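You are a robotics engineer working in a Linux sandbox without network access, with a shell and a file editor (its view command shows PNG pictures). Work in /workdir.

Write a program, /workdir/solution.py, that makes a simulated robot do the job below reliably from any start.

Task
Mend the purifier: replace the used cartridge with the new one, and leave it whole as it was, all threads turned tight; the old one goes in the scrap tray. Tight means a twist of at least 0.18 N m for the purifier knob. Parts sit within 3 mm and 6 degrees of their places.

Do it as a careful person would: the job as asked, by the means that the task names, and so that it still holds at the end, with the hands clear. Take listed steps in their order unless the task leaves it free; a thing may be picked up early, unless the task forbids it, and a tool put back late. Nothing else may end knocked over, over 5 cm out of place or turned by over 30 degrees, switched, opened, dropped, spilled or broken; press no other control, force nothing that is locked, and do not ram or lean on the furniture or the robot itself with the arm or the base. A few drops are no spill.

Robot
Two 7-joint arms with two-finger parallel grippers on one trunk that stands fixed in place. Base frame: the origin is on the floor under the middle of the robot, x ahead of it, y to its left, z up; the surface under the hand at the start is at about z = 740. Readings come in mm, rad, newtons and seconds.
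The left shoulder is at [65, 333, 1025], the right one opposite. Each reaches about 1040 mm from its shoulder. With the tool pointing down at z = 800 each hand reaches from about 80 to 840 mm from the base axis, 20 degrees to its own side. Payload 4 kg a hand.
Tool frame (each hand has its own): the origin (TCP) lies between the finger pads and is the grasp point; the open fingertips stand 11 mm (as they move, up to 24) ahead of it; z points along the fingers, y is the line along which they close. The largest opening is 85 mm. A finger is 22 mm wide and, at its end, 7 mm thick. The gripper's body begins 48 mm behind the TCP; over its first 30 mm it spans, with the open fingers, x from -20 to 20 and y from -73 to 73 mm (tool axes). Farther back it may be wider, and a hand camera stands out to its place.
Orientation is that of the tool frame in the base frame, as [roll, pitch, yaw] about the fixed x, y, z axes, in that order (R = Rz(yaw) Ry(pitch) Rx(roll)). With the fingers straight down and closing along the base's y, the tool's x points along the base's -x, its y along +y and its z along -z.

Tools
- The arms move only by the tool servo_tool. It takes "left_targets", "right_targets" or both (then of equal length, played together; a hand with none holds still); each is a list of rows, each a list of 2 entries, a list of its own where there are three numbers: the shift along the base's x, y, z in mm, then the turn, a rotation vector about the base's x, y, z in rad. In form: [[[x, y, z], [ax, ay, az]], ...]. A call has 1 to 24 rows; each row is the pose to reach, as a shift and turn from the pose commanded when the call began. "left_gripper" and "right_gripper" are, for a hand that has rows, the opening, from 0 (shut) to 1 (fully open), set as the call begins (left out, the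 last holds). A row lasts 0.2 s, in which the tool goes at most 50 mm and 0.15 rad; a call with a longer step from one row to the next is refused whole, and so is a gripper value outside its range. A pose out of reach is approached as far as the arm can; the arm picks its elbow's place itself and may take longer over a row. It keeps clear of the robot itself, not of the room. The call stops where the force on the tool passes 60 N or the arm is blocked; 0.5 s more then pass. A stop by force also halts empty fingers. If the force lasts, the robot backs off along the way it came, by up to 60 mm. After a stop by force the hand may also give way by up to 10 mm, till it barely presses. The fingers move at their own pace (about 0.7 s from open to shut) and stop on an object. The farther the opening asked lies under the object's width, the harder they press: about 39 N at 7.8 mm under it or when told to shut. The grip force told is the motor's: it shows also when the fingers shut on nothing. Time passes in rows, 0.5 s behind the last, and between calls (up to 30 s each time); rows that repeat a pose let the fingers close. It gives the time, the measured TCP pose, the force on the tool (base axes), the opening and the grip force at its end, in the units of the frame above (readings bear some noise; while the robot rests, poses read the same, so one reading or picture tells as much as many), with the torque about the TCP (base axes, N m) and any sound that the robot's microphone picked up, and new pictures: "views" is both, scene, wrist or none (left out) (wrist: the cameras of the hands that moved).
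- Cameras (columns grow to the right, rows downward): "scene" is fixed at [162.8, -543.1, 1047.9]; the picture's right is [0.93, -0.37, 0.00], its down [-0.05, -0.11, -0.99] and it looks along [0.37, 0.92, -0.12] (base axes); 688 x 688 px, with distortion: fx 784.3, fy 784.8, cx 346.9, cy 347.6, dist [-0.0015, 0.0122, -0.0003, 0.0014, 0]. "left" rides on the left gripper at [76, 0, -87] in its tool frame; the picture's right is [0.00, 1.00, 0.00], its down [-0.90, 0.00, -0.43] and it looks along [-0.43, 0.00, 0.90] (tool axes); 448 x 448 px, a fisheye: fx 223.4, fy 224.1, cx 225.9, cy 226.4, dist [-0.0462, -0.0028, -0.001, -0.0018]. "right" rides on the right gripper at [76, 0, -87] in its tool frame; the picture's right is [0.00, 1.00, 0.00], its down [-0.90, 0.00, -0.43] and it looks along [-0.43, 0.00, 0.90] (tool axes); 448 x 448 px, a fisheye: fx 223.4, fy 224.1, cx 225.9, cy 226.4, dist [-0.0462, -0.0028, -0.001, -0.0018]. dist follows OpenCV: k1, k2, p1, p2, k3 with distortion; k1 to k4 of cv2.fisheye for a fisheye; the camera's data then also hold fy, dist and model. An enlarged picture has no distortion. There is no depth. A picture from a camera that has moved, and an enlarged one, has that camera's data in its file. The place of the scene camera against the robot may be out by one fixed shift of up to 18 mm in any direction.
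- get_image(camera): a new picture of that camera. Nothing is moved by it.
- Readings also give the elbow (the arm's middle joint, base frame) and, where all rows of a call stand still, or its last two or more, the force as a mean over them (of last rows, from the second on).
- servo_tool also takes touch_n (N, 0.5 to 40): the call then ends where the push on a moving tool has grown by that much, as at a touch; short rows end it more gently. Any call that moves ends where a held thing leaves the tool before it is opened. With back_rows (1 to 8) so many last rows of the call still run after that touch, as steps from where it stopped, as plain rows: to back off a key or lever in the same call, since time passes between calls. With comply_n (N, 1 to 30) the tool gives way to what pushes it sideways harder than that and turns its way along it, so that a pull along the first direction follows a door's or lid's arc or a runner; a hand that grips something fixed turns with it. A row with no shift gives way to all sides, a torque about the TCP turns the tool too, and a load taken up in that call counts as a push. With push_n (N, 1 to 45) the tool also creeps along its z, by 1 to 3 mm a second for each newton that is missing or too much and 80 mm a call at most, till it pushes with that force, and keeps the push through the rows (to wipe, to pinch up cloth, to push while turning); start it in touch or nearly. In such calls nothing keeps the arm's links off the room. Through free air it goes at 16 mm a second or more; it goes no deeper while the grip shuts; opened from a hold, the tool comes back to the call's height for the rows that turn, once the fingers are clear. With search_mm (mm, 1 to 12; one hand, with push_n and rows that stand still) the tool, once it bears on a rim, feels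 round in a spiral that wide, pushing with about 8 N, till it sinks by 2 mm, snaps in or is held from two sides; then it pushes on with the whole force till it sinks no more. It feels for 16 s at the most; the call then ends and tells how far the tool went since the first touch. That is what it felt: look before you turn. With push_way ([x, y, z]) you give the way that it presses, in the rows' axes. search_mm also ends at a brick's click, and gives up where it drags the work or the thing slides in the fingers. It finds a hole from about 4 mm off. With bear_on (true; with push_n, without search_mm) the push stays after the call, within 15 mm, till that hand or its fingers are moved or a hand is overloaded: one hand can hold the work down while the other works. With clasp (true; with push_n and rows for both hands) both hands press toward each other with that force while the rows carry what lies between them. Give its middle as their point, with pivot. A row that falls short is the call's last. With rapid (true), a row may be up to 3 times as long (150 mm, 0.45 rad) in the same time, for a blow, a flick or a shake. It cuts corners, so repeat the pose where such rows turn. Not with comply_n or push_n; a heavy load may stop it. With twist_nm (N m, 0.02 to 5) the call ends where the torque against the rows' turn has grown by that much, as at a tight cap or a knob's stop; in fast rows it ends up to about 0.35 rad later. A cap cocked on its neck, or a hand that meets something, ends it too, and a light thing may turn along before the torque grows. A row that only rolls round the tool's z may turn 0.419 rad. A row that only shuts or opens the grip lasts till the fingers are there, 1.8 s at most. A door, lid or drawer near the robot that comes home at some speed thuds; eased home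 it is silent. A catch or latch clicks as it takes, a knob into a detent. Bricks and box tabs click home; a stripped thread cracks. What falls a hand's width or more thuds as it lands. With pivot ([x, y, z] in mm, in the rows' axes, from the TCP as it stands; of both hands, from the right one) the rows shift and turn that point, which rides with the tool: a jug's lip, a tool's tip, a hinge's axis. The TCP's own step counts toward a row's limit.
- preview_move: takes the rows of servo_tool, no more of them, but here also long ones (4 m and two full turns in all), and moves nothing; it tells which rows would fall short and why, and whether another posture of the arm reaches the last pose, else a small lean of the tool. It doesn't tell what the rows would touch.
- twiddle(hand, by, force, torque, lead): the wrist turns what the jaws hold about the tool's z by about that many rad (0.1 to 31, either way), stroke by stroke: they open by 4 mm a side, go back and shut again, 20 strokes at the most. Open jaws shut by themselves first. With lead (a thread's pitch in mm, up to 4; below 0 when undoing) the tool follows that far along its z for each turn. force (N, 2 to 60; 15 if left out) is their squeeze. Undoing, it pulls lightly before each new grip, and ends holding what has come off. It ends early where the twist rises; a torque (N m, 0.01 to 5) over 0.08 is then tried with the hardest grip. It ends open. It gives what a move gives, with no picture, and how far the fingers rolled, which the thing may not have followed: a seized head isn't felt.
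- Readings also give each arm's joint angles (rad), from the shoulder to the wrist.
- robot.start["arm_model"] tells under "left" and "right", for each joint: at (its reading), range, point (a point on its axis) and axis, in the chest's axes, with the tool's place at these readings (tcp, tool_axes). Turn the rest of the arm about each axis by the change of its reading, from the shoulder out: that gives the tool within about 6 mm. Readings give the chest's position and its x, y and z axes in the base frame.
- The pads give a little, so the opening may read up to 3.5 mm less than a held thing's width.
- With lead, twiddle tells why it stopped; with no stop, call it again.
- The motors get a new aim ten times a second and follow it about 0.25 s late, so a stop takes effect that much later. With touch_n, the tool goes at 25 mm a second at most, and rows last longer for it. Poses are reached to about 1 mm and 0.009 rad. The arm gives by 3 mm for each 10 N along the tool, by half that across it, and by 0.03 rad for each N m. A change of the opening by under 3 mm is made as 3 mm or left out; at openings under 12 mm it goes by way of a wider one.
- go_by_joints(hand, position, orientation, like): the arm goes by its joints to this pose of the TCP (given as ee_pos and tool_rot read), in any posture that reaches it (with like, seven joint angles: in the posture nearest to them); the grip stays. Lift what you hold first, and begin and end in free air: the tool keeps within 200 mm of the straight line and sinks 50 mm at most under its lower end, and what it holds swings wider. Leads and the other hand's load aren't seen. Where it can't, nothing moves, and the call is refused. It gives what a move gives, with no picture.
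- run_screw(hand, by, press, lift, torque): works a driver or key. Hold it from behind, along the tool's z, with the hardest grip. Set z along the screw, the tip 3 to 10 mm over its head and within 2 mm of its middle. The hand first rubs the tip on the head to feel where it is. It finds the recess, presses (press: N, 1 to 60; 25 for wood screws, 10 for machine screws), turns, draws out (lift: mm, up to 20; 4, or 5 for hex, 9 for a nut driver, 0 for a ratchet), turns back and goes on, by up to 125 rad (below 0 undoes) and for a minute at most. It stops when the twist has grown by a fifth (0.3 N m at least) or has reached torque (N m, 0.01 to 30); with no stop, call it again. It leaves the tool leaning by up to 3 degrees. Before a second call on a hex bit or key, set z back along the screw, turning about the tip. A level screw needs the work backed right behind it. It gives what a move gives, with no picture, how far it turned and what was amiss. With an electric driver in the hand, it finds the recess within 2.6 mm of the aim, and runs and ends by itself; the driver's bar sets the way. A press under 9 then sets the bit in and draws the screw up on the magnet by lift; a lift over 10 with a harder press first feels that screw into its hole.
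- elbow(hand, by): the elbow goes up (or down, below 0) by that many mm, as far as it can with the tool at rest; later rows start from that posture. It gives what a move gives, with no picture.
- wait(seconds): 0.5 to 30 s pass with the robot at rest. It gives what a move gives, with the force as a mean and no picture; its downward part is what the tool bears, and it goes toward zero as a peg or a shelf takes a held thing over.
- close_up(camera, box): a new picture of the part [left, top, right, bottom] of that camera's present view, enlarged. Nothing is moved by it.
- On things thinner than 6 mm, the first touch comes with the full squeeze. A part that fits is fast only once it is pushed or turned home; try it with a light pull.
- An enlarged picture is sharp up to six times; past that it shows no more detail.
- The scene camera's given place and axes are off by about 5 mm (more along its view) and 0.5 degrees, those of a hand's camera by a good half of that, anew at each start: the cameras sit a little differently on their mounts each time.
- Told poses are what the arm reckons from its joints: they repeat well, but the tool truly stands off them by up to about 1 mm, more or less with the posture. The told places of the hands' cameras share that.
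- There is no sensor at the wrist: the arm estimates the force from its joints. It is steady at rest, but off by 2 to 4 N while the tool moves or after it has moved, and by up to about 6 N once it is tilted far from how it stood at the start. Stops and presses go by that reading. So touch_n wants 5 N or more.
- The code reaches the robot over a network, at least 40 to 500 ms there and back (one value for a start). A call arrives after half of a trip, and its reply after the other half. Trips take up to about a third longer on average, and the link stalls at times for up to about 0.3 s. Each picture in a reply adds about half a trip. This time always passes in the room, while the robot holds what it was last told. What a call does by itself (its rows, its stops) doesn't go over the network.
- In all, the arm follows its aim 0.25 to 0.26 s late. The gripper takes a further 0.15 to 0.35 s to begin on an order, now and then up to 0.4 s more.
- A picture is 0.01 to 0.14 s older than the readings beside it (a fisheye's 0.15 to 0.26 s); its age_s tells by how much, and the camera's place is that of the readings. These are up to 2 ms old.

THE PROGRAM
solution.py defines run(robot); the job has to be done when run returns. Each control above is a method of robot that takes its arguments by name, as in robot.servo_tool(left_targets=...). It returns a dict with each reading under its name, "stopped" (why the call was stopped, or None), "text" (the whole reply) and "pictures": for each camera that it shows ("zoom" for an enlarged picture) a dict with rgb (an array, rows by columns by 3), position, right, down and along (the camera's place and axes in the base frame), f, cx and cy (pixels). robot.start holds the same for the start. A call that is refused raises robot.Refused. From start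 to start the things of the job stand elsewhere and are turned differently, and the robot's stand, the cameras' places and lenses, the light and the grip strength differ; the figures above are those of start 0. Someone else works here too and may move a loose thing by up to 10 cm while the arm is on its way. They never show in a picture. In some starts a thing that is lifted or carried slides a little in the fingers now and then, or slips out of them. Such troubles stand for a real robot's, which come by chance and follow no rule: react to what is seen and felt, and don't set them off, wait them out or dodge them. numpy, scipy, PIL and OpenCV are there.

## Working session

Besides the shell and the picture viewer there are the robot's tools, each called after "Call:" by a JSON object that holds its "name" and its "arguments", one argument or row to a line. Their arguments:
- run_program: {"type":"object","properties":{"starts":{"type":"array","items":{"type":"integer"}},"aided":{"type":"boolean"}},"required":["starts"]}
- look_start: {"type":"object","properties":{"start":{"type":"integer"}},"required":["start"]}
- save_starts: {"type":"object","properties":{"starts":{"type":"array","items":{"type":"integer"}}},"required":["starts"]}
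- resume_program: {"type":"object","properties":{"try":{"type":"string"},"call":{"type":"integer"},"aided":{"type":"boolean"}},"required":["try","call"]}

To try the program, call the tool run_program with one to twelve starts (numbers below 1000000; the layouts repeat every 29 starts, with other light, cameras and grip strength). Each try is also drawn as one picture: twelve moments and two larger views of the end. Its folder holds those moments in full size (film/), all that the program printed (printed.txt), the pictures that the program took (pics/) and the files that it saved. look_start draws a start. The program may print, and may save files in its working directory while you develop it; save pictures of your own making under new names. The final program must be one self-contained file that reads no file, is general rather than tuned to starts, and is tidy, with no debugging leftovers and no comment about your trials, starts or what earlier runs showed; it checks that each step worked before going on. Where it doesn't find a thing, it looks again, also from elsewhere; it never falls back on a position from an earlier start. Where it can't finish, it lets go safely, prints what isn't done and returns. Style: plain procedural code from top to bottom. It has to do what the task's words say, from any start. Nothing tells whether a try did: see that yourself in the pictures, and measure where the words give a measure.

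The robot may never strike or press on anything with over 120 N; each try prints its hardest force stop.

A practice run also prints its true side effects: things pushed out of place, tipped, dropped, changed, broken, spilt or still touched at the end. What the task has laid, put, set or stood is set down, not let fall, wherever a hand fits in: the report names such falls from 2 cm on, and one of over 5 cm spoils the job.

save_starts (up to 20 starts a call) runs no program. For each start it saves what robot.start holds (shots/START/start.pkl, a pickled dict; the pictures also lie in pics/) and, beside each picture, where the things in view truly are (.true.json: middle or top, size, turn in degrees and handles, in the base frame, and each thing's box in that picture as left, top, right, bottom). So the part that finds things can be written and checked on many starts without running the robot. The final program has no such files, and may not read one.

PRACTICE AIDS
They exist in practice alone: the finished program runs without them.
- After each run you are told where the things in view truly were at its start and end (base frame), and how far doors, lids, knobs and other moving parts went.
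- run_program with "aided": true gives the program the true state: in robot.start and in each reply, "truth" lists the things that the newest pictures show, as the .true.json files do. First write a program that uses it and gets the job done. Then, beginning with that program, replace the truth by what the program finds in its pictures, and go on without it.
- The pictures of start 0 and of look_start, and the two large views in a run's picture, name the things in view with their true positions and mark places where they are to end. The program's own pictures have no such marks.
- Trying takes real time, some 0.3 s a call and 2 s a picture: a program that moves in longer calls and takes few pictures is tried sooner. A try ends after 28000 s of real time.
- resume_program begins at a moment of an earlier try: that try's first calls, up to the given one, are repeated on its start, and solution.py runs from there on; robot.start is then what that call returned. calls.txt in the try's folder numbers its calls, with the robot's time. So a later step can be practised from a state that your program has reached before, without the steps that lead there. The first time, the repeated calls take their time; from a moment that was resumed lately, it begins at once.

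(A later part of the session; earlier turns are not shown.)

```bash
cd /workdir; ls dev | head -100; wc -l dev/p1.py dev/p2.py; cat dev/build.sh; cat dev/p1.py
```

```text
a.png
b.png
build.sh
e1.py
e2.py
e3.py
e4.py
e5.py
e6.py
e7.py
el.py
elbow.npy
ev.sh
hooks.py
lg.sh
lib.py
m_left_0.png
m_left_12.png
m_left_24.png
m_scene_0.png
m_scene_12.png
m_scene_24.png
mk.py
mont.py
p1.bak044
p1.bak049
p1.bak059
p1.py
p1_b.py
p1_old.py
p2.bak044
p2.bak049
p2.bak059
p2.py
p2_b.py
p2_old.py
sol.py
sol045.py
sol049.py
sol058.py
sol063.py
summ.py
t1.py
t10.py
t11.py
t12.py
t13.py
t14.py
t15.py
t16.py
t17.py
t2.py
t20.py
t21.py
t22.py
t23.py
t24.py
t25.py
t26.py
t27.py
t28.py
t29.py
t3.py
t30.py
t31.pkl
t31.py
t32.py
t33.py
t34.pkl
t34.py
t35.py
t4.py
t5.py
t50.py
t51.py
t52.py
t53.py
t54.py
t55.pkl
t55.py
t56.py
t57.py
t6.py
t60.py
t61.py
t62.py
t63.py
t64.py
t65.py
t66.py
t67.py
t68.py
t69.py
t7.py
t70.py
t8.py
t9.py
v1.py
v2.py
v3.py
  427 dev/p1.py
  825 dev/p2.py
 1252 total
#!/bin/bash
# build.sh [clean | extra files]
cd /workdir; cat dev/p1.py dev/p2.py > dev/sol.py
if [ "$1" = clean ]; then cp dev/sol.py solution.py; else cat dev/sol.py dev/hooks.py "$@" > solution.py; fi
python3 -c "import ast;ast.parse(open('solution.py').read())" && wc -l solution.py
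"""Replace the cartridge of the water purifier.

The left hand takes the purifier apart (knob, housing, seal ring, used cartridge), stands the
used cartridge in the scrap tray and builds the purifier up again round the new one. Every thing
is measured with the hand's camera just before it is taken or built upon.

Lengths are in mm, angles in rad. A thing's place is the middle of its top. A pose of the hand is
[x, y, z, heading, lean]: the heading is the way from the TCP to the camera seen from above, the
lean tips the fingers from straight down toward that way.
"""
from collections import namedtuple
from contextlib import suppress
from types import SimpleNamespace

import cv2
import numpy as np
from scipy import ndimage
from scipy.optimize import least_squares
from scipy.spatial.transform import Rotation

# ---------------------------------------------------------------- the robot and the things

TABLE = 740.0
UP = np.array([0.0, 0.0, 1.0])
SHOULDER = np.array([65.0, 333.0, 1025.0])
UPPER_ARM, FOREARM, HAND_LENGTH = 421.0, 317.0, 310.0
ARM_SPAN = (265.0, 715.0)               # shoulder to wrist, with a little to spare
WRIST_BEND, ELBOW_RISE = 1.9, 1.6       # an elbow that rises past the upright swings out toward the wall
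ELBOW_ROOM, WALL_ROOM = 75.0, 115.0     # what the elbow and the upright hand need from the wall
TRUNK_ROOM = 250.0                      # what the wrist needs from the robot's middle
NEAREST = 370.0                         # up to this x the upright hand comes in with ease
CAMERA = np.array([76.0, 0.0, -87.0])   # in the tool frame
ROD_TOP = TABLE + 135.0
TRAVEL = ROD_TOP + 22.0                 # nothing that the hand carries hangs lower on the way
TRAY_FLOOR = 4.0
IN_TRAY = 45.0                          # a thing this near to the tray's middle is in it
PITCH = 1.25
THREAD = 7.0                            # a loose knob rests this far over its seat
TIGHT = 0.18                            # N m
TIP = np.array([-0.7, 0.87])            # two leans of the hand, a quarter turn apart

# One half of the hand behind its fingers, as boxes in the tool frame: body, camera, plug, neck, wrist.
HAND = [[(-20, 20), (0, 74), (-80, -48)], [(30, 102), (0, 25), (-110, -72)],
        [(-72, -20), (0, 30), (-120, -78)], [(-55, 55), (0, 55), (-250, -130)], [(-65, 65), (0, 65), (-370, -260)]]
MARGINS = np.array([-6, 0, 6, 12, 18, 27])
CRAMPED = 30.0                          # the awkwardness of a pose in which the hand would just touch a thing

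KNOB, HOUSING, RING = "knob", "housing", "seal ring"
USED, NEW, FOOT, TRAY = "used cartridge", "new cartridge", "foot", "scrap tray"

# seat: its top over the table when built in; grip: the TCP's height over its top when held;
# tip: the share of a quarter turn from which, having lain on its side, it settles upright
Part = namedtuple("Part", "radius height seat grip tip colour")
PARTS = {
    KNOB: Part(18.5, 24.0, 148.0, 1.5, 0.65, "dark"),
    HOUSING: Part(29.0, 102.0, 124.0, -8.0, 0.97, "white"),
    RING: Part(19.0, 16.0, 118.0, 8.5, 0.55, "blue"),
    USED: Part(22.0, 80.0, 102.0, -7.0, 0.97, "tan"),
    NEW: Part(22.0, 80.0, 102.0, -7.0, 0.97, "white"),
    FOOT: Part(65.0, 22.0, 22.0, None, None, "white"),
    TRAY: Part(85.0, 30.0, None, None, None, "red"),
}

# Circular edges: radius, depth under the top, and which side of them the camera sees.
CARTRIDGE_RIMS = [(22.0, 0.7, "far"), (21.3, 0.0, "near"), (22.0, 7.3, "near"), (12.2, 0.0, "all"), (10.0, 2.5, "far")]
RIMS = {
    KNOB: [(18.7, 6.0, "far"), (18.7, 7.3, "near"), (18.7, 24.0, "near")],
    HOUSING: [(29.0, 0.4, "far"), (28.6, 0.0, "near"), (29.1, 24.3, "near"), (29.1, 32.3, "near"), (4.7, 0.0, "all")],
    RING: [(19.0, 0.7, "far"), (18.3, 0.0, "near"), (19.0, 15.5, "near"), (6.4, 0.0, "all")],
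    USED: CARTRIDGE_RIMS,
    NEW: CARTRIDGE_RIMS,
    FOOT: [(65.0, 8.0, "all")],
}

# Colours on circles round a thing's place: colour, radius, and the share of the circle it needs.
LOOKS = {
    KNOB: [("dark", 7, 0.6), ("dark", 14, 0.7), ("not dark", 24, 0.6)],
    HOUSING: [("white", 13, 0.7), ("white", 24, 0.7)],
    RING: [("blue", 11, 0.7), ("blue", 16, 0.8), ("not blue", 25, 0.6)],
    USED: [("tan", 15, 0.7), ("tan", 19, 0.7), ("not tan", 28, 0.5)],
    NEW: [("dark", 7, 0.5), ("white", 15, 0.8), ("white", 19, 0.8)],
    FOOT: [("not table", 25, 0.6), ("not table", 42, 0.6), ("white", 52, 0.5), ("table", 72, 0.6)],
    TRAY: [("red", 35, 0.6), ("red", 45, 0.8), ("red", 52, 0.8), ("not red", 90, 0.9)],
}
FAIR_MATCH, GOOD_MATCH = 0.4, 0.75      # scores of such looks, where 1 is a full match

# The middle line of the spout: outward from the rod, to the left of that, height over the table.
BEND = np.linspace(0.0, np.pi, 13)
SPOUT = np.stack([55 + 18.5 * (1 - np.cos(BEND)), 19 * (1 - np.cos(BEND)), 95 + 26 * np.sin(BEND)], 1)

# The map of the table: one point for each cell.
CELL = 3.0
GRID = np.stack(np.meshgrid(np.arange(150, 1000, CELL), np.arange(-200, 680, CELL), indexing="ij"), -1)
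BEFORE_ARM = np.array([510.0, 250.0, TABLE])    # where the left hand works with ease
WORK_AREA = (np.abs(GRID - BEFORE_ARM[:2]) < [110, 190]).all(-1)


class Setback(Exception):
    """A step went wrong; it may be tried again."""


class Stuck(Exception):
    """The job can't be finished."""


def at_height(xy, z):
    xy = np.asarray(xy, float)[..., :2]
    return np.concatenate([xy, np.full(xy.shape[:-1] + (1,), float(z))], -1)


def circle(count):
    angles = np.linspace(0, 2 * np.pi, count, endpoint=False)
    return np.stack([np.cos(angles), np.sin(angles), np.zeros(count)], 1)


def lattice(*spans):
    """All combinations of the values in the spans, as rows."""
    return np.stack(np.meshgrid(*spans), -1).reshape(-1, len(spans)).astype(float)


def way(angle):
    return np.array([np.cos(angle), np.sin(angle), 0.0])


def cells_near(points, radius):
    return np.any([np.linalg.norm(GRID - point[:2], axis=-1) < radius for point in points], 0)


def tool_axes(heading, lean):
    """The tool's x, y and z axes, as columns."""
    x, y, cos, sin = np.cos(heading), np.sin(heading), np.cos(lean), np.sin(lean)
    return np.array([[x * cos, y, x * sin], [y * cos, -x, y * sin], [sin, 0.0, -cos]])


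def spout_line(foot, angle):
    return at_height(foot, TABLE) + Rotation.from_euler("z", angle).apply(SPOUT)


# ---------------------------------------------------------------- pictures

def remounted(picture, mount):
    """The picture with its camera shifted by mount[:3] and turned by mount[3:], in its own axes."""
    axes = np.stack([picture["right"], picture["down"], picture["along"]], 1)
    right, down, along = (axes @ Rotation.from_rotvec(mount[3:]).as_matrix()).T
    return dict(picture, position=picture["position"] + axes @ mount[:3], right=right, down=down, along=along)


def project(picture, points):
    """Pixels of points in a fisheye or an enlarged picture."""
    rays = points - picture["position"]
    x, y, z = rays @ picture["right"], rays @ picture["down"], rays @ picture["along"]
    if picture.get("model") == "fisheye":
        across = np.hypot(x, y) + 1e-9
        angle = np.minimum(np.arctan2(across, z), 1.6)
        scale = angle * np.polyval(np.append(picture["dist"][::-1], 1.0), angle ** 2) / across
    else:
        scale = 1 / z
    return np.stack([picture["cx"] + picture["f"] * x * scale,
                     picture["cy"] + picture.get("fy", picture["f"]) * y * scale], -1)


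def sample(image, pixels):
    """The image's values at pixels given as a table of [column, row]."""
    return cv2.remap(image, pixels.astype(np.float32), None, cv2.INTER_LINEAR)


def tones(picture):
    """Per pixel, in logarithms: red over green, blue over green, and brightness."""
    log = np.log(cv2.GaussianBlur(picture["rgb"].astype(np.float32), (0, 0), 1.0) + 8)
    return np.dstack([log[..., 0] - log[..., 1], log[..., 2] - log[..., 1], log.mean(2)])


def table_tone(pictures, cells):
    """The table's tones: the commonest ones in those cells of the map."""
    points = at_height(GRID[cells], TABLE)[None]
    seen = np.concatenate([sample(tones(picture), project(picture, points))[0] for picture in pictures])
    tone = np.median(seen, 0)
    for _ in range(3):
        off = np.linalg.norm((seen - tone)[:, :2], axis=1)
        tone = np.median(seen[off < off.min() + 0.06], 0)
    return tone


def with_masks(picture, hidden, table):
    """The picture with masks of which pixels have which colour, as compared with the table's tones.

    hidden: outlines, as points in space, of what blocks the view.
    """
    red, blue, light = np.moveaxis(tones(picture) - table, 2, 0)
    paleness = (0.05 * red + 0.12 * blue) / 0.0169     # 0 on the table, 1 on white and grey things
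    off_hue = np.abs(0.92 * red - 0.38 * blue)
    rows, columns = np.indices(red.shape)
    seen = (np.hypot(columns - picture["cx"], rows - picture["cy"]) < 0.48 * len(rows)).astype(np.uint8)
    for points in hidden:
        cv2.fillConvexPoly(seen, cv2.convexHull(project(picture, points).astype(np.int32)), 0)
    grey = (off_hue < 0.2) & (paleness > -0.3) & (paleness < 2.6)
    warm_grey = (red > 0.03) & (red < 0.12) & (np.abs(blue) < 0.12)     # as it shows beside a washed-out table
    glare = cv2.GaussianBlur(picture["rgb"], (0, 0), 1.0).min(2) > 245
    shade = (100 * np.clip(-paleness, 0, 0.5)).astype(np.uint8)
    paleness += cv2.medianBlur(shade, 61) / 100        # in the shade, the table and all on it are greener
    masks = {
        "seen": seen > 0,
        "table": (off_hue < 0.07) & (paleness > -2) & (paleness < 0.5) & (light > -1.0),
        "white": (grey & (paleness > 0.4) & (light > -0.4)) | glare,
        "dark": ((grey | warm_grey) & (light < -0.35)) | ((light < -1.0) & (red < 0.4) & (red > -0.3)),
        "blue": (red < 0.1) & (blue - red > 0.28),
        "tan": (red > -0.03) & (red < 0.45) & (blue < -0.15) & (red - 0.4 * blue > 0.08),
        "red": red > 0.5,
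    }
    masks["ground"] = masks["table"] | masks["red"]
    return dict(picture, masks={name: (mask & (seen > 0)).astype(np.float32) for name, mask in masks.items()})


def on_circles(looks, z):
    """Looks with points in place of their radii."""
    return [(colour, radius * circle(16) + z * UP, share) for colour, radius, share in looks]


def lying_looks(name, angle):
    """The colours in and round a part that lies on its side, along the angle."""
    part = PARTS[name]
    half, spread = part.height / 2, np.linspace(-1, 1, 4)
    inside = lattice((half - 3) * spread, (part.radius - 3) * spread)
    beside = lattice((half - 3) * spread, [-part.radius - 5, part.radius + 5])
    beyond = lattice([-1.1 * half - 5, 1.1 * half + 5], (part.radius - 3) * spread)
    looks = [(part.colour, inside, 0.6), ("not ground", inside, 0.8), ("ground", beside, 0.4), ("ground", beyond, 0.4)]
    turn = Rotation.from_euler("z", angle)
    return [(colour, turn.apply(at_height(xy, TABLE + part.radius)), share) for colour, xy, share in looks]


def match(pictures, looks, xy):
    """How well (0 to 1, a little more for a full match) the looks fit at the places xy."""
    score, fullness = np.ones(len(xy)), np.zeros(len(xy))
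    for colour, offsets, share in looks:
        points = at_height(xy, 0)[:, None] + offsets
        hits, seen = 0.0, 0.0
        for picture in pictures:
            pixels = project(picture, points)
            hits = hits + sample(picture["masks"][colour.replace("not ", "")], pixels).sum(1)
            seen = seen + sample(picture["masks"]["seen"], pixels).sum(1)
        part = (seen - hits if colour.startswith("not ") else hits) / np.maximum(seen, 0.75 * len(offsets))
        score *= np.minimum(part / share, 1)
        fullness += part / len(looks)
    return score * (0.8 + 0.25 * fullness)


def best_match(pictures, looks, cells):
    """The place among the map's cells where the looks fit best, and its score."""
    xy = GRID[::2, ::2][cells[::2, ::2]]
    if not len(xy):
        return np.zeros(2), 0.0
    steps = np.linspace(-0.35, 0.35, 33) * max(np.abs(offsets[:, :2]).max() for _, offsets, _ in looks)
    near = xy[np.argmax(match(pictures, looks, xy))] + lattice(steps, steps)
    score = match(pictures, looks, near)
    return np.average(near, 0, np.maximum(score - score.max() + 0.05, 0)), score.max()


def find_lying(pictures, name, cells):
    """Where among the cells a part lies on its side: its middle, the angle of its axis, the score."""
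    angles = np.radians(np.arange(0, 180, 7.5))
    places, scores = zip(*(best_match(pictures, lying_looks(name, angle), cells) for angle in angles))
    middle = places[np.argmax(scores)]
    weights = np.maximum(np.array(scores) - max(scores) + 0.03, 0) * (np.linalg.norm(places - middle, axis=1) < 15)
    return at_height(middle, TABLE + PARTS[name].radius), np.angle(weights @ np.exp(2j * angles)) / 2, max(scores)


def top_end(picture, name, middle, ends):
    """Toward which of the two ends the top of the lying housing or knob is."""
    if name == HOUSING:         # its blue band is near its top
        bands = [middle + PARTS[name].radius * UP + np.outer(np.arange(18, 29), way(end)) for end in ends]
        tone = sample(tones(picture), project(picture, np.array(bands))).mean(1)
        return ends[np.argmax(tone[:, 1] - tone[:, 0])]
    lines = [middle + aside * way(end + np.pi / 2) + np.outer(np.arange(4, 19, 0.25), way(end))
             for end in ends for aside in (-14, 0, 14)]
    like_table = sample(tones(picture), project(picture, np.array(lines))) @ [-2, -4, 1]
    edges = np.argmax(ndimage.gaussian_filter1d(like_table, 3.0, order=1), 1)
    return ends[np.argmax(edges.reshape(2, 3) @ [-1, 2, -1])]      # the knob's dome bulges


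def shows_hole(picture, top):
    """Whether the knob's threaded hole faces up."""
    circles = np.stack([top + radius * circle(16) for radius in (2, 8)])
    middle, around = sample(tones(picture), project(picture, circles))[..., 2]
    return middle.mean() < around.min() - 0.2


def map_of(pictures, colour):
    """The largest patch of the map's cells in which the colour shows."""
    pixels = [project(p, at_height(GRID, TABLE)) for p in pictures]
    votes = sum(sample(p["masks"][colour], at) for p, at in zip(pictures, pixels))
    seen = sum(sample(p["masks"]["seen"], at) for p, at in zip(pictures, pixels))
    cells = (votes > np.maximum(0.4 * seen, 0.5)).astype(np.uint8)
    labels, _ = ndimage.label(ndimage.binary_opening(cv2.medianBlur(cells, 5), iterations=2))
    return labels == 1 + np.argmax(np.bincount(labels.ravel(), minlength=2)[1:])


def table_edges(pictures):
    """The x of the table's front edge and the y of the wall at its left.

    Shadows on the floor and the wall can look green, so the inner estimates count most.
    """
    table, ground, x, y = map_of(pictures, "table"), map_of(pictures, "ground"), GRID[..., 0], GRID[..., 1]
    if table.sum() < 5000:
        raise Setback("the table doesn't show")
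    front = np.percentile(np.where(table, x, np.inf).min(0)[table.sum(0) > 60], 65)
    rows = ground.any(1) & (x[:, 0] > front + 20) & (x[:, 0] < front + 320)
    return front, np.percentile(np.where(ground, y, -np.inf).max(1)[rows], 25)


def spout_angle(pictures, foot):
    """The way in which the spout stands: where its bend shows as a line on any ground."""
    angles = np.radians(np.arange(0, 360, 2.0))
    lines = np.stack([spout_line(foot, angle)[2:] for angle in angles])
    chords = lines[:, -1:] - lines[:, :1]
    side = np.cross(UP, chords / np.linalg.norm(chords, axis=-1, keepdims=True)) * 9
    score = np.zeros(len(angles))
    for picture in pictures:
        tone = tones(picture) * np.float32([3, 3, 1])
        middle, left, right = (sample(tone, project(picture, lines + k * side)) for k in (0, 1, -1))
        ridge = np.minimum(np.linalg.norm(middle - left, axis=-1), np.linalg.norm(middle - right, axis=-1))
        ridge = np.clip(ridge - 0.5 * np.linalg.norm(left - right, axis=-1), 0, 0.3)
        score += (ridge * sample(picture["masks"]["seen"], project(picture, lines))).sum(1)
    return angles[np.argmax(ndimage.gaussian_filter1d(score, 1.0, mode="wrap"))]


def rim_points(name, camera, held):
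    """Points on those rims of a thing that a camera sees (in the thing's axes), and their tangents."""
    around = circle(72)
    if held:
        around = around[np.abs(around[:, 1]) < 0.93]     # the pads hide the rest
    points, tangents = [], []
    for radius, depth, side in RIMS[name]:
        facing = around @ camera > radius
        shown = around[{"all": facing | ~facing, "near": facing, "far": ~facing}[side]][::1 if radius > 8 else 2]
        points.append(radius * shown + depth * UP)
        tangents.append(np.cross(UP, shown))
    return np.concatenate(points), np.concatenate(tangents)


def edge_field(picture, scale):
    """The picture's gradients as xx, 2xy and yy, in units of its grain. scale: pixels to the mm."""
    image = np.log(cv2.GaussianBlur(picture["rgb"].astype(np.float32), (0, 0), max(1.0, 0.2 * scale)) + 25)
    dx, dy = cv2.Sobel(image, -1, 1, 0), cv2.Sobel(image, -1, 0, 1)
    field = np.dstack([(dx * dx).sum(2), 2 * (dx * dy).sum(2), (dy * dy).sum(2)])
    return field / (np.median(field[..., 0] + field[..., 2]) + 1e-6)


def edge_strength(field, pixels, normals):
    weights = np.stack([normals[..., 0] ** 2, normals[..., 0] * normals[..., 1], normals[..., 1] ** 2], -1)
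    return np.sqrt(np.maximum((sample(field, pixels) * weights).sum(-1), 0))


def fit_rims(picture, name, top, axes, shifts, tilts=(0.0,), held=False):
    """Fit a thing's rims to the edges in an enlarged picture.

    The thing is sought at top + axes @ shift, upright along -axes[:, 2] but for a tilt about
    axes[:, 1]; shifts and tilts are the first guesses. A held thing's tilt is fitted too.
    Returns [shift, tilt] and the share of the rims that lies on an edge.
    """
    camera = tool_axes(0, np.mean(tilts)) @ axes.T @ (picture["position"] - top) * [1, -1, -1]
    points, tangents = rim_points(name, camera, held)
    scale = picture["f"] / np.linalg.norm(top - picture["position"])
    field, free = edge_field(picture, scale), 4 if held else 3

    def pixels(shift, tilt, model=points):
        turned = model * [1, -1, -1] @ tool_axes(0, tilt)
        return project(picture, top + (turned + shift) @ axes.T)

    def normals(shift, tilt):
        along = pixels(shift, tilt, points + 0.01 * tangents) - pixels(shift, tilt)
        return along[:, ::-1] * [1, -1] / np.linalg.norm(along, axis=1, keepdims=True)

    def refine(found):
        for band in (1.2, 0.8, 0.5, 0.5):
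            normal, steps = normals(found[:3], found[3]), np.linspace(-band, band, 31) * scale
            lines = pixels(found[:3], found[3])[:, None] + normal[:, None] * steps[:, None]
            strength = edge_strength(field, lines, normal[:, None])
            peak = np.argmax(strength, 1)
            marks = lines[np.arange(len(lines)), peak]
            clear = (strength.max(1) > 2) & (peak > 0) & (peak < len(steps) - 1)
            if clear.sum() < 12:
                return found, 0.0

            def misses(values):
                values = np.append(values, found[free:])
                return ((pixels(values[:3], values[3]) - marks) * normal).sum(1)[clear] / scale

            found[:free] = least_squares(misses, found[:free], loss="cauchy", f_scale=0.15,
                                         x_scale=[1, 1, 3, 0.03][:free], max_nfev=15).x
        return found, np.sum(np.abs(misses(found[:free])) < 0.3) / len(points)

    # For the rough search, faint and strong edges count alike.
    even = field / (cv2.GaussianBlur(field[..., 0] + field[..., 2], (0, 0), scale) + 9)[..., None]
    even = cv2.GaussianBlur(even, (0, 0), 0.35 * scale)
    guesses = np.concatenate([np.column_stack([shifts, np.full(len(shifts), tilt)]) for tilt in tilts])
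    scores = np.concatenate([edge_strength(even, pixels(shifts[:, None], tilt), normals(np.zeros(3), tilt)).mean(1)
                             for tilt in tilts])
    return max((refine(guess) for guess in guesses[np.argsort(-scores)[:5]]), key=lambda fit: fit[1])


def fit_standing(picture, name, guess):
    """The top of an upright thing near guess as its rims show it, and the share of them that fits."""
    steps, axes = np.linspace(-10, 10, 31), tool_axes(0, 0)
    found, share = fit_rims(picture, name, guess, axes, lattice(steps, steps, [-8, -4, 0, 4, 8]))
    return guess + axes @ found[:3], share


def on_level(picture, point, z):
    """Where the ray from the camera through the point meets the height z."""
    ray = point - picture["position"]
    return picture["position"] + ray * (z - picture["position"][2]) / ray[2]


def solve_mount(views, z):
    """The error of the camera's mount from views (picture, fitted point) of one point at height z."""
    marks = [project(picture, point) for picture, point in views]

    def misses(values):
        point = at_height(values[6:], z)
        errors = [(project(remounted(picture, values[:6]), point) - mark)
                  * np.linalg.norm(point - picture["position"]) / picture["f"]
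                  for (picture, _), mark in zip(views, marks)]
        return np.concatenate(errors + [0.15 * values[:6] / [2.5, 2.5, 2.5, 0.005, 0.005, 0.005]])

    start = np.append(np.zeros(6), np.mean([point[:2] for _, point in views], 0))
    solution = least_squares(misses, start, x_scale=[1, 1, 1, 0.005, 0.005, 0.005, 1, 1])
    return solution.x[:6], at_height(solution.x[6:], z), np.abs(solution.fun[:-6]).max()
```

```bash
cd /workdir; cat dev/p2.py | head -420
```

```text
# ---------------------------------------------------------------- moving the hand

def tool_frame(job):
    """The TCP's position and the tool's axes, as last read."""
    axes = Rotation.from_euler("xyz", job.reading["left_tool_rot"]).as_matrix()
    return np.array(job.reading["left_ee_pos"], float), axes


def bearing(point):
    """The way from the shoulder to the point: at this heading the wrist has room to both sides."""
    return np.arctan2(point[1] - SHOULDER[1], point[0] - SHOULDER[0])


def nearest_turn(angle, near):
    """The angle, give or take whole turns, that lies nearest to near."""
    return near + (angle - near + np.pi) % (2 * np.pi) - np.pi


def hand_pose(job):
    """The hand's pose as last read; the wrist's roll tells which way round its heading is wound."""
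    position, axes = tool_frame(job)
    heading = nearest_turn(np.arctan2(axes[0, 1], -axes[1, 1]), bearing(position) - job.reading["left_joint angles"][6])
    return np.append(position, [heading, np.arcsin(axes[2, 0])])


def with_height(pose, z):
    return np.concatenate([pose[:2], [z], pose[3:]])


def mind_elbow(job, change):
    """The share of a change of pose for which the elbow has room.

    The elbow drifts toward the wall as the hand moves; where room is short, it is first swung back up.
    """
    (position, axes), elbow = tool_frame(job), job.reading["left_elbow"]
    drift = (1 + np.maximum(change[:3] * [-1, 1, 1], 0) @ [0.5, 0.8, 0.4 + abs(axes[2, 0])]
             + np.abs(change[3:]) @ [35, 300])
    swung_out = bearing(elbow) > bearing(position - HAND_LENGTH * axes[:, 2]) + 0.1
    if swung_out and elbow[1] + max(drift, ELBOW_ROOM) > job.wall - ELBOW_ROOM:
        job.reading = job.robot.elbow(hand="left", by=80)
    return (job.wall - ELBOW_ROOM - job.reading["left_elbow"][1]) / drift


def move(job, pose, step=40.0, **options):
    """Go straight toward the pose, by step mm a row. Returns why the hand stopped, or None."""
    for _ in range(10):
        share = mind_elbow(job, pose - hand_pose(job))
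        start, (position, axes) = hand_pose(job), tool_frame(job)
        change = pose - start
        count = int(max(np.linalg.norm(change[:3]) / step, np.linalg.norm(change[3:]) / 0.11)) + 1
        most = int(np.clip(share * count, 2, 23))
        path = start + np.outer(np.arange(1, count + 1)[:most] / count, change)
        rows = [[(p[:3] - position).tolist(), Rotation.from_matrix(tool_axes(*p[3:]) @ axes.T).as_rotvec().tolist()]
                for p in path]
        job.reading = job.robot.servo_tool(left_targets=rows + rows[-1:], **options)
        if job.reading["stopped"] or count <= most:
            break
    if job.held and not holds(job, job.held):
        raise Setback(f"the {job.held} slipped out of the fingers")
    return job.reading["stopped"]


def go(job, pose, **options):
    """Go to the pose through free air."""
    for _ in range(2):
        stopped = move(job, pose, **options)
        miss = hand_pose(job) - pose
        if stopped or abs(job.reading["left_force"][2]) > 15:
            raise Setback(f"the hand met something on its way ({stopped})")
        if np.linalg.norm(miss[:3]) < 3 and np.linalg.norm(miss[3:]) < 0.04:
            return
    raise Setback("the hand didn't reach its pose")


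def feel_down(job, pose, step=5.0, force=7.0):
    """Go toward the pose till the hand meets something. Returns the height that is left."""
    for _ in range(4):
        before = hand_pose(job)[2]
        stopped = move(job, pose, step, touch_n=force)
        if not stopped or "blocked" in stopped or before - hand_pose(job)[2] < 1.0:
            break
    return hand_pose(job)[2] - pose[2]


def set_fingers(job, width):
    job.reading = job.robot.servo_tool(left_targets=[[[0, 0, 0], [0, 0, 0]]], left_gripper=min(width / 85, 1.0))


def holds(job, name):
    return (abs(job.reading["left_gripper_width"] - 2 * PARTS[name].radius + 1) < 3.5
            and job.reading["left_gripper_force"] > 10)


def travel_height(name):
    """The TCP's height on the way, with that part in the hand or with none."""
    return TRAVEL + max(28.0, PARTS[name].height + PARTS[name].grip if name else 0.0)


def rise(job):
    pose = hand_pose(job)
    if pose[2] < travel_height(job.held) - 3:
        go(job, with_height(pose, travel_height(job.held)), step=20.0)


# ---------------------------------------------------------------- choosing poses and spots

def place_of(job, name):
    return at_height(job.places[FOOT], TABLE + PARTS[name].seat) if name in job.built else job.places[name]


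def cells_of_things(job, margin, but=None):
    return np.any([cells_near([place], PARTS[name].radius + margin)
                   for name, place in job.places.items() if name != but], 0)


def reliefs(job, spared=()):
    """How high things may stand within each of the MARGINS, but for those at the spared places.

    What is neither bare table nor a known thing is taken to be a low box or, where it is wide, a steep slope.
    """
    unknown = ~job.free & ~cells_of_things(job, 15)
    heights = np.where(unknown, np.maximum(45, 25 + 1.4 * CELL * ndimage.distance_transform_edt(unknown)), 0.0)
    heights[GRID[..., 0] < job.front] = 0.0
    heights[GRID[..., 1] > job.wall] = 500.0
    things = [(spout_line(job.places[FOOT], job.spout), 8.0, TABLE + SPOUT[:, 2].max() + 4),
              ([job.places[FOOT]], PARTS[HOUSING].radius, ROD_TOP)]
    things += [([place], PARTS[name].radius, place[2]) for name, place in job.places.items()]
    for points, radius, top in things:
        cells = cells_near(points, radius)
        heights[cells] = np.maximum(heights[cells], top - TABLE)
    for place in spared:
        heights[cells_near([place], PARTS[HOUSING].radius + 4)] = 0.0
    return np.stack([(ndimage.maximum_filter if margin > 0 else ndimage.minimum_filter)
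                     (heights, 2 * int(abs(margin) / CELL) + 1) for margin in MARGINS])


def hand_outline(name):
    """Points all through the hand that is open round the part, or else shut; the fingers' ends first."""
    inner = PARTS[name].radius + 10 if name else 0.0
    boxes = [[(-11, 11), (inner, inner + 12), (-10, 21)]] + [[(-16, 16), (inner, inner + 28), (-45, -12)]] + HAND
    halves = [lattice(*(np.linspace(low, high, int((high - low) / 15) + 2) for low, high in box)) for box in boxes]
    points = [np.concatenate([half, half * [1, -1, 1]]) for half in halves]
    return points[0], np.concatenate(points[1:])


def view_pose(job, point, heading, lean):
    """The pose that puts the camera straight over the point; upright with a load, which would hide it."""
    stance = [heading, 0.0 if job.held else lean]
    return np.append(at_height(point - tool_axes(*stance) @ CAMERA, travel_height(job.held)), stance)


def within_reach(job, pose):
    """Whether the arm can bend so as to bring the hand into the pose, with its elbow off the wall."""
    along = tool_axes(*pose[3:])[:, 2]
    wrist = pose[:3] - HAND_LENGTH * along - SHOULDER
    span = np.linalg.norm(wrist)
    if not ARM_SPAN[0] < span < ARM_SPAN[1] or np.linalg.norm((SHOULDER + wrist)[:2]) < TRUNK_ROOM:
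        return False
    out = (span ** 2 + UPPER_ARM ** 2 - FOREARM ** 2) / (2 * span)     # the elbow, along and off that line
    off = np.sqrt(UPPER_ARM ** 2 - out ** 2)
    swing = 0.15 + 0.2 * (bearing(pose) - pose[3]) + max(-along[1], 0)     # it follows the hand's roll and lean
    return (SHOULDER[1] + wrist[1] * out / span + off * np.sin(swing) < job.wall - ELBOW_ROOM
            and np.arcsin(wrist[2] / span) + np.arctan2(off, out) < ELBOW_RISE
            and np.arccos(wrist @ along / span) - np.arctan2(off, span - out) < WRIST_BEND)


def straightened(job, pose):
    """The pose at the height of travel, off the wall and the shoulder, and as upright as the arm's reach allows."""
    over = with_height(pose, travel_height(job.held))
    over[:2] = max(over[0], NEAREST), min(over[1], job.wall - WALL_ROOM)
    return next((other for other in (over * [1, 1, 1, 1, share] for share in (0, 0.4, 0.7))
                 if within_reach(job, other)), over)


def cell_index(points):
    cells = ((points[:, :2] - GRID[0, 0]) / CELL).round().astype(int)
    return tuple(np.clip(cells, 0, np.array(GRID.shape[:2]) - 1).T)


def clearance(heights, outline, pose):
    """The gap between the hand and the nearest thing; below 0 where they would meet."""
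    tips, body = (pose[:3] + points @ tool_axes(*pose[3:]).T for points in outline)
    tips[:, 2] = np.maximum(tips[:, 2], TABLE + 20)      # they may come near the bare table
    points = np.concatenate([tips, body])
    rows, columns = cell_index(points)
    return np.maximum(points[:, 2] - TABLE - heights[:, rows, columns], MARGINS[:, None] - 4).min()


def awkwardness(job, heights, outline, pose):
    """What speaks against coming down into the pose: near things, a turned wrist, a setback there.

    It is infinite if the arm doesn't reach, or if there is no room even at the height of travel.
    """
    turn, over = abs(pose[3] - bearing(pose)), with_height(pose, travel_height(job.held))
    poses = [pose, over, straightened(job, pose)]
    if abs(pose[4]) < 0.5:
        poses.append(view_pose(job, pose[:3], *pose[3:]))
    highest = with_height(pose, travel_height(HOUSING if pose[2] > TABLE + 60 else KNOB))
    if turn > 2.5 or not all(within_reach(job, other) for other in poses + [highest]):
        return np.inf
    gaps = [clearance(heights, outline, other) for other in poses]
    if min(gaps[1:]) < 0:
        return np.inf
    setbacks = sum(np.linalg.norm((pose - other) * [1, 1, 0, 100, 100]) < 60 for other in job.setbacks)
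    return CRAMPED * np.exp(-min(gaps) / 7) + turn + 5 * setbacks


def cheapest(options, complaint):
    """The rest of the option (cost, ...) that costs least."""
    best = min(options, key=lambda option: option[0], default=[np.inf])
    if np.isinf(best[0]):
        raise Setback(complaint)
    return best[1:]


def choose_stance(job, top, name, leans=(0.0, 0.15, 0.3, 0.45)):
    """Heading and lean for handling the part with its top there."""
    heights, outline, point = reliefs(job, [top]), hand_outline(name), top + PARTS[name].grip * UP
    options = [(awkwardness(job, heights, outline, np.append(point, [heading, lean])) + 20 * abs(lean), heading, lean)
               for heading, lean in lattice(bearing(top) + np.arange(-1.6, 1.9, 0.1), leans)]
    return cheapest(options, f"the {name} is out of reach")


def parking_pose(job, name, grips, half_length=0.0):
    """A pose for setting the part on a free spot, with the first of the grips; all of them have room there.

    A grip is (how far the TCP is ahead of the part's middle, its height, the lean). A part that is
    to lie reaches half_length both ways along the heading.
    """
    taken = cells_near(spout_line(job.places[FOOT], job.spout), 25.0) | cells_of_things(job, 5)
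    room = CELL * ndimage.distance_transform_edt(job.free & ~taken)
    from_shoulder = np.linalg.norm(GRID - SHOULDER[:2], axis=-1)
    usable = (room > PARTS[name].radius + 12) & (from_shoulder < 650)
    drawback = (0.3 * np.maximum(75 - room, 0) + 0.012 * np.linalg.norm(GRID - job.places[FOOT][:2], axis=-1)
                + 0.2 * np.maximum(GRID[..., 1] - job.wall + WALL_ROOM, 0) + 0.3 * np.maximum(320 - from_shoulder, 0))
    heights, outline, options = reliefs(job), hand_outline(name), [(np.inf, None)]
    while usable.any() and drawback[usable].min() + 2 < min(cost for cost, _ in options):
        best = np.argmin(drawback[usable])
        spot = at_height(GRID[usable][best], 0)
        for heading in bearing(spot) + np.arange(-2.4, 2.5, 0.2):
            if room[cell_index(spot + np.outer([-half_length, half_length], way(heading)))].min() > PARTS[name].radius:
                poses = [np.append(spot + ahead * way(heading) + z * UP, [heading, lean]) for ahead, z, lean in grips]
                cost = drawback[usable][best] + sum(awkwardness(job, heights, outline, pose) for pose in poses)
                options.append((cost, poses[0]))
        usable &= ~cells_near([spot], 15)
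    return cheapest(options, f"the table has no free spot for the {name}")[0]


# ---------------------------------------------------------------- finding things

def take_picture(job):
    """A picture from the hand, and the outlines of the hand and its load in it."""
    picture = remounted(job.robot.get_image(camera="left")["pictures"]["left"], job.mount)
    outlines = [lattice([-20, 14], np.linspace(-75, 75, 7), [-80, -30, 24])]
    if job.held:
        part = PARTS[job.held]
        outlines.append(np.concatenate([(part.radius + 4) * circle(12) + (part.grip + depth) * UP
                                        for depth in (0, part.height + 4)]))
    position, axes = tool_frame(job)
    return picture, [position + outline @ axes.T for outline in outlines]


def enlarge(job, point, radius):
    """An enlarged picture of what lies within the radius of the point."""
    position, axes = tool_frame(job)
    local = (point - position) @ axes
    half = np.clip(job.lens["f"] * radius / np.linalg.norm(local - CAMERA), 38, 150)
    middle = np.clip(project(job.lens, local), half, len(job.lens["rgb"]) - half)
    box = [int(value) for value in np.append(middle - half, middle + half)]
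    return remounted(job.robot.close_up(camera="left", box=box)["pictures"]["zoom"], job.mount)


def looks_of(job, name):
    """The colours by which a thing is known where it now stands."""
    z = job.places[name][2]
    looks = on_circles(LOOKS[name], z)
    if name == FOOT and job.built:
        looks += on_circles(LOOKS[job.built[-1]], TABLE + PARTS[job.built[-1]].seat)
    elif name not in (FOOT, TRAY):
        looks += on_circles([("ground", PARTS[name].radius + gap, 0.6) for gap in (7, 16)], z)
    return looks


def look_down(job, point, stance):
    """A picture from straight over the point. Shade and sheen vary, so the nearest table sets its colours."""
    go(job, view_pose(job, point, *stance))
    picture, hidden = take_picture(job)
    bare = job.free & ~cells_of_things(job, 10)
    distance = np.linalg.norm(GRID - point[:2], axis=-1)
    near = bare & (distance <= np.sort(distance[bare])[:2000].max())
    return [with_masks(picture, hidden, table_tone([picture], near))]


def survey(job, sought, near=130.0):
    """Look over the table from several places, others each time: map it and note where the things stand.

    Things are looked for at their last places, then that near to them, the sought ones then everywhere.
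    """
    rise(job)
    go(job, with_height(straightened(job, hand_pose(job)), hand_pose(job)[2]))
    shots = []
    back, aside, heading = [(0, 0, 0.0), (45, -50, 0.0), (45, 45, 0.4)][job.surveys % 3]
    job.surveys += 1
    for x, y in ((NEAREST, 300), (460, 300), (620, 300), (620, 130), (460, 130), (NEAREST, 130)):
        if x > job.front + 55:
            go(job, np.array([max(x - back, NEAREST), y + aside, 1060.0, heading, -0.2 * (x == NEAREST)]))
            shots.append(take_picture(job))
    tone = table_tone([picture for picture, _ in shots], WORK_AREA)
    pictures = [with_masks(*shot, tone) for shot in shots]
    if np.isinf(job.wall):
        job.front, job.wall = table_edges(pictures)
    table = (GRID[..., 0] >= job.front) & (GRID[..., 1] <= job.wall)
    job.free = map_of(pictures, "table") & table
    job.ground = (job.ground | job.free) & table
    job.lost = []
    for name, place in job.places.items():
        looks = looks_of(job, name)
        if name not in (FOOT, *sought) and match(pictures, looks, place[None]) > FAIR_MATCH:
            continue
        for reach in (near, np.inf) if name in sought else (near,):
            xy, score = best_match(pictures, looks, job.ground & cells_near([place], reach))
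            if score > (FAIR_MATCH if name == FOOT else GOOD_MATCH):    # the foot's sheen takes on the table's colour
                if name in sought or np.linalg.norm(xy - place[:2]) > 20:
                    job.places[name] = at_height(xy, place[2])
                break
        else:
            job.lost.append(name)
    job.spout = spout_angle(pictures, job.places[FOOT])
    return pictures


def locate(job, name, stance):
    """Measure where a thing stands, with the camera straight over it."""
    base = FOOT if name in job.built else name
    looks = looks_of(job, base)
    if base == HOUSING:         # its hole shows from this near, and tells it from glare
        looks += on_circles([("not white", 2.5, 0.4)], job.places[base][2])
    for _ in range(3):
        expected = job.places[base]
        pictures = look_down(job, expected, stance)
        xy, score = best_match(pictures, looks, cells_near([expected], 40))
        if score < FAIR_MATCH:
            break
        job.places[base] = at_height(xy, expected[2])
        if np.linalg.norm(xy - expected[:2]) > 15:
            continue
        if name == TRAY:
            return job.places[TRAY]
        guess = place_of(job, name)
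        picture = enlarge(job, guess, PARTS[name].radius + 18)
        top, share = fit_standing(picture, name, guess)
        if share > 0.55 and abs(top[2] - guess[2]) < 15 and match(pictures, looks, top[None]) > FAIR_MATCH:
            top = on_level(picture, top, guess[2])
            job.places[base] = at_height(top, expected[2])
            return top
    raise Setback(f"the {name} doesn't show where it was")


def calibrate(job):
    """Find how the camera truly sits on the hand, from views of the knob from several sides."""
    ahead = bearing(job.places[FOOT])
    knob = locate(job, KNOB, [ahead, 0.0])
    views, low = [], travel_height(None)
    for turn, back, z in ((0.0, 1, low), (0.0, 1, low + 60), (-1.3, 0, low), (0.0, 0, low),
                          (0.9, 0, low), (1.8, 0, low), (1.8, 0, low + 60)):
        offset = back * tool_axes(ahead + turn, 0.0) @ CAMERA
        go(job, np.append(at_height(knob - offset, z), [ahead + turn, 0.0]))
        picture = enlarge(job, knob - 12 * UP, 42.0)
        top, share = fit_standing(picture, KNOB, knob)
        if share > 0.6:
            views.append((picture, top - 10 * UP))
    if len(views) < 6:
        raise Setback("the knob doesn't show clearly")
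    mount, _, miss = solve_mount(views, knob[2] - 10)
    if miss > 1.0:
        raise Setback("the views of the knob don't agree")
    job.mount = job.mount + mount


def see_between_fingers(job, name, lean):
    """Where the part's top is in the tool frame, and the lean at which the part stands upright."""
    position, axes = tool_frame(job)
    expected = tool_axes(0, lean).T @ (-PARTS[name].grip * UP)
    top = position + axes @ expected
    picture = enlarge(job, top + axes[:, 2] * 8, PARTS[name].radius + 20)
    shifts = 0.8 * lattice(range(-10, 11), range(-5, 6), range(-15, 16, 2))
    found, share = fit_rims(picture, name, top, axes, shifts, lean + 0.05 * np.arange(-2, 3), held=True)
    if share < 0.45:
        raise Setback(f"the {name} doesn't show between the fingers")
    return expected + found[:3], found[3]


# ---------------------------------------------------------------- the steps

def reach_round(job, name, stance):
    """Bring the open fingers down on both sides of the part."""
    part = PARTS[name]
    pose = np.append(locate(job, name, stance) + part.grip * UP, stance)
    go(job, with_height(pose, travel_height(None)), left_gripper=min((2 * part.radius + 22) / 85, 1.0))
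    if feel_down(job, pose) > 3:
        raise Setback(f"the fingers met something over the {name}")
    job.hold, job.lean = see_between_fingers(job, name, stance[1])
    offset = tool_axes(*stance) @ job.hold + part.grip * UP
    if np.linalg.norm(offset[:2]) > 4 or abs(offset[2]) > 14:
        raise Setback(f"the {name} isn't in the middle of the fingers")
    return pose


def note_held(job, name):
    job.held = name
    if name in job.built:
        job.built.remove(name)
    else:
        del job.places[name]


def pick_up(job, name):
    reach_round(job, name, choose_stance(job, place_of(job, name), name))
```

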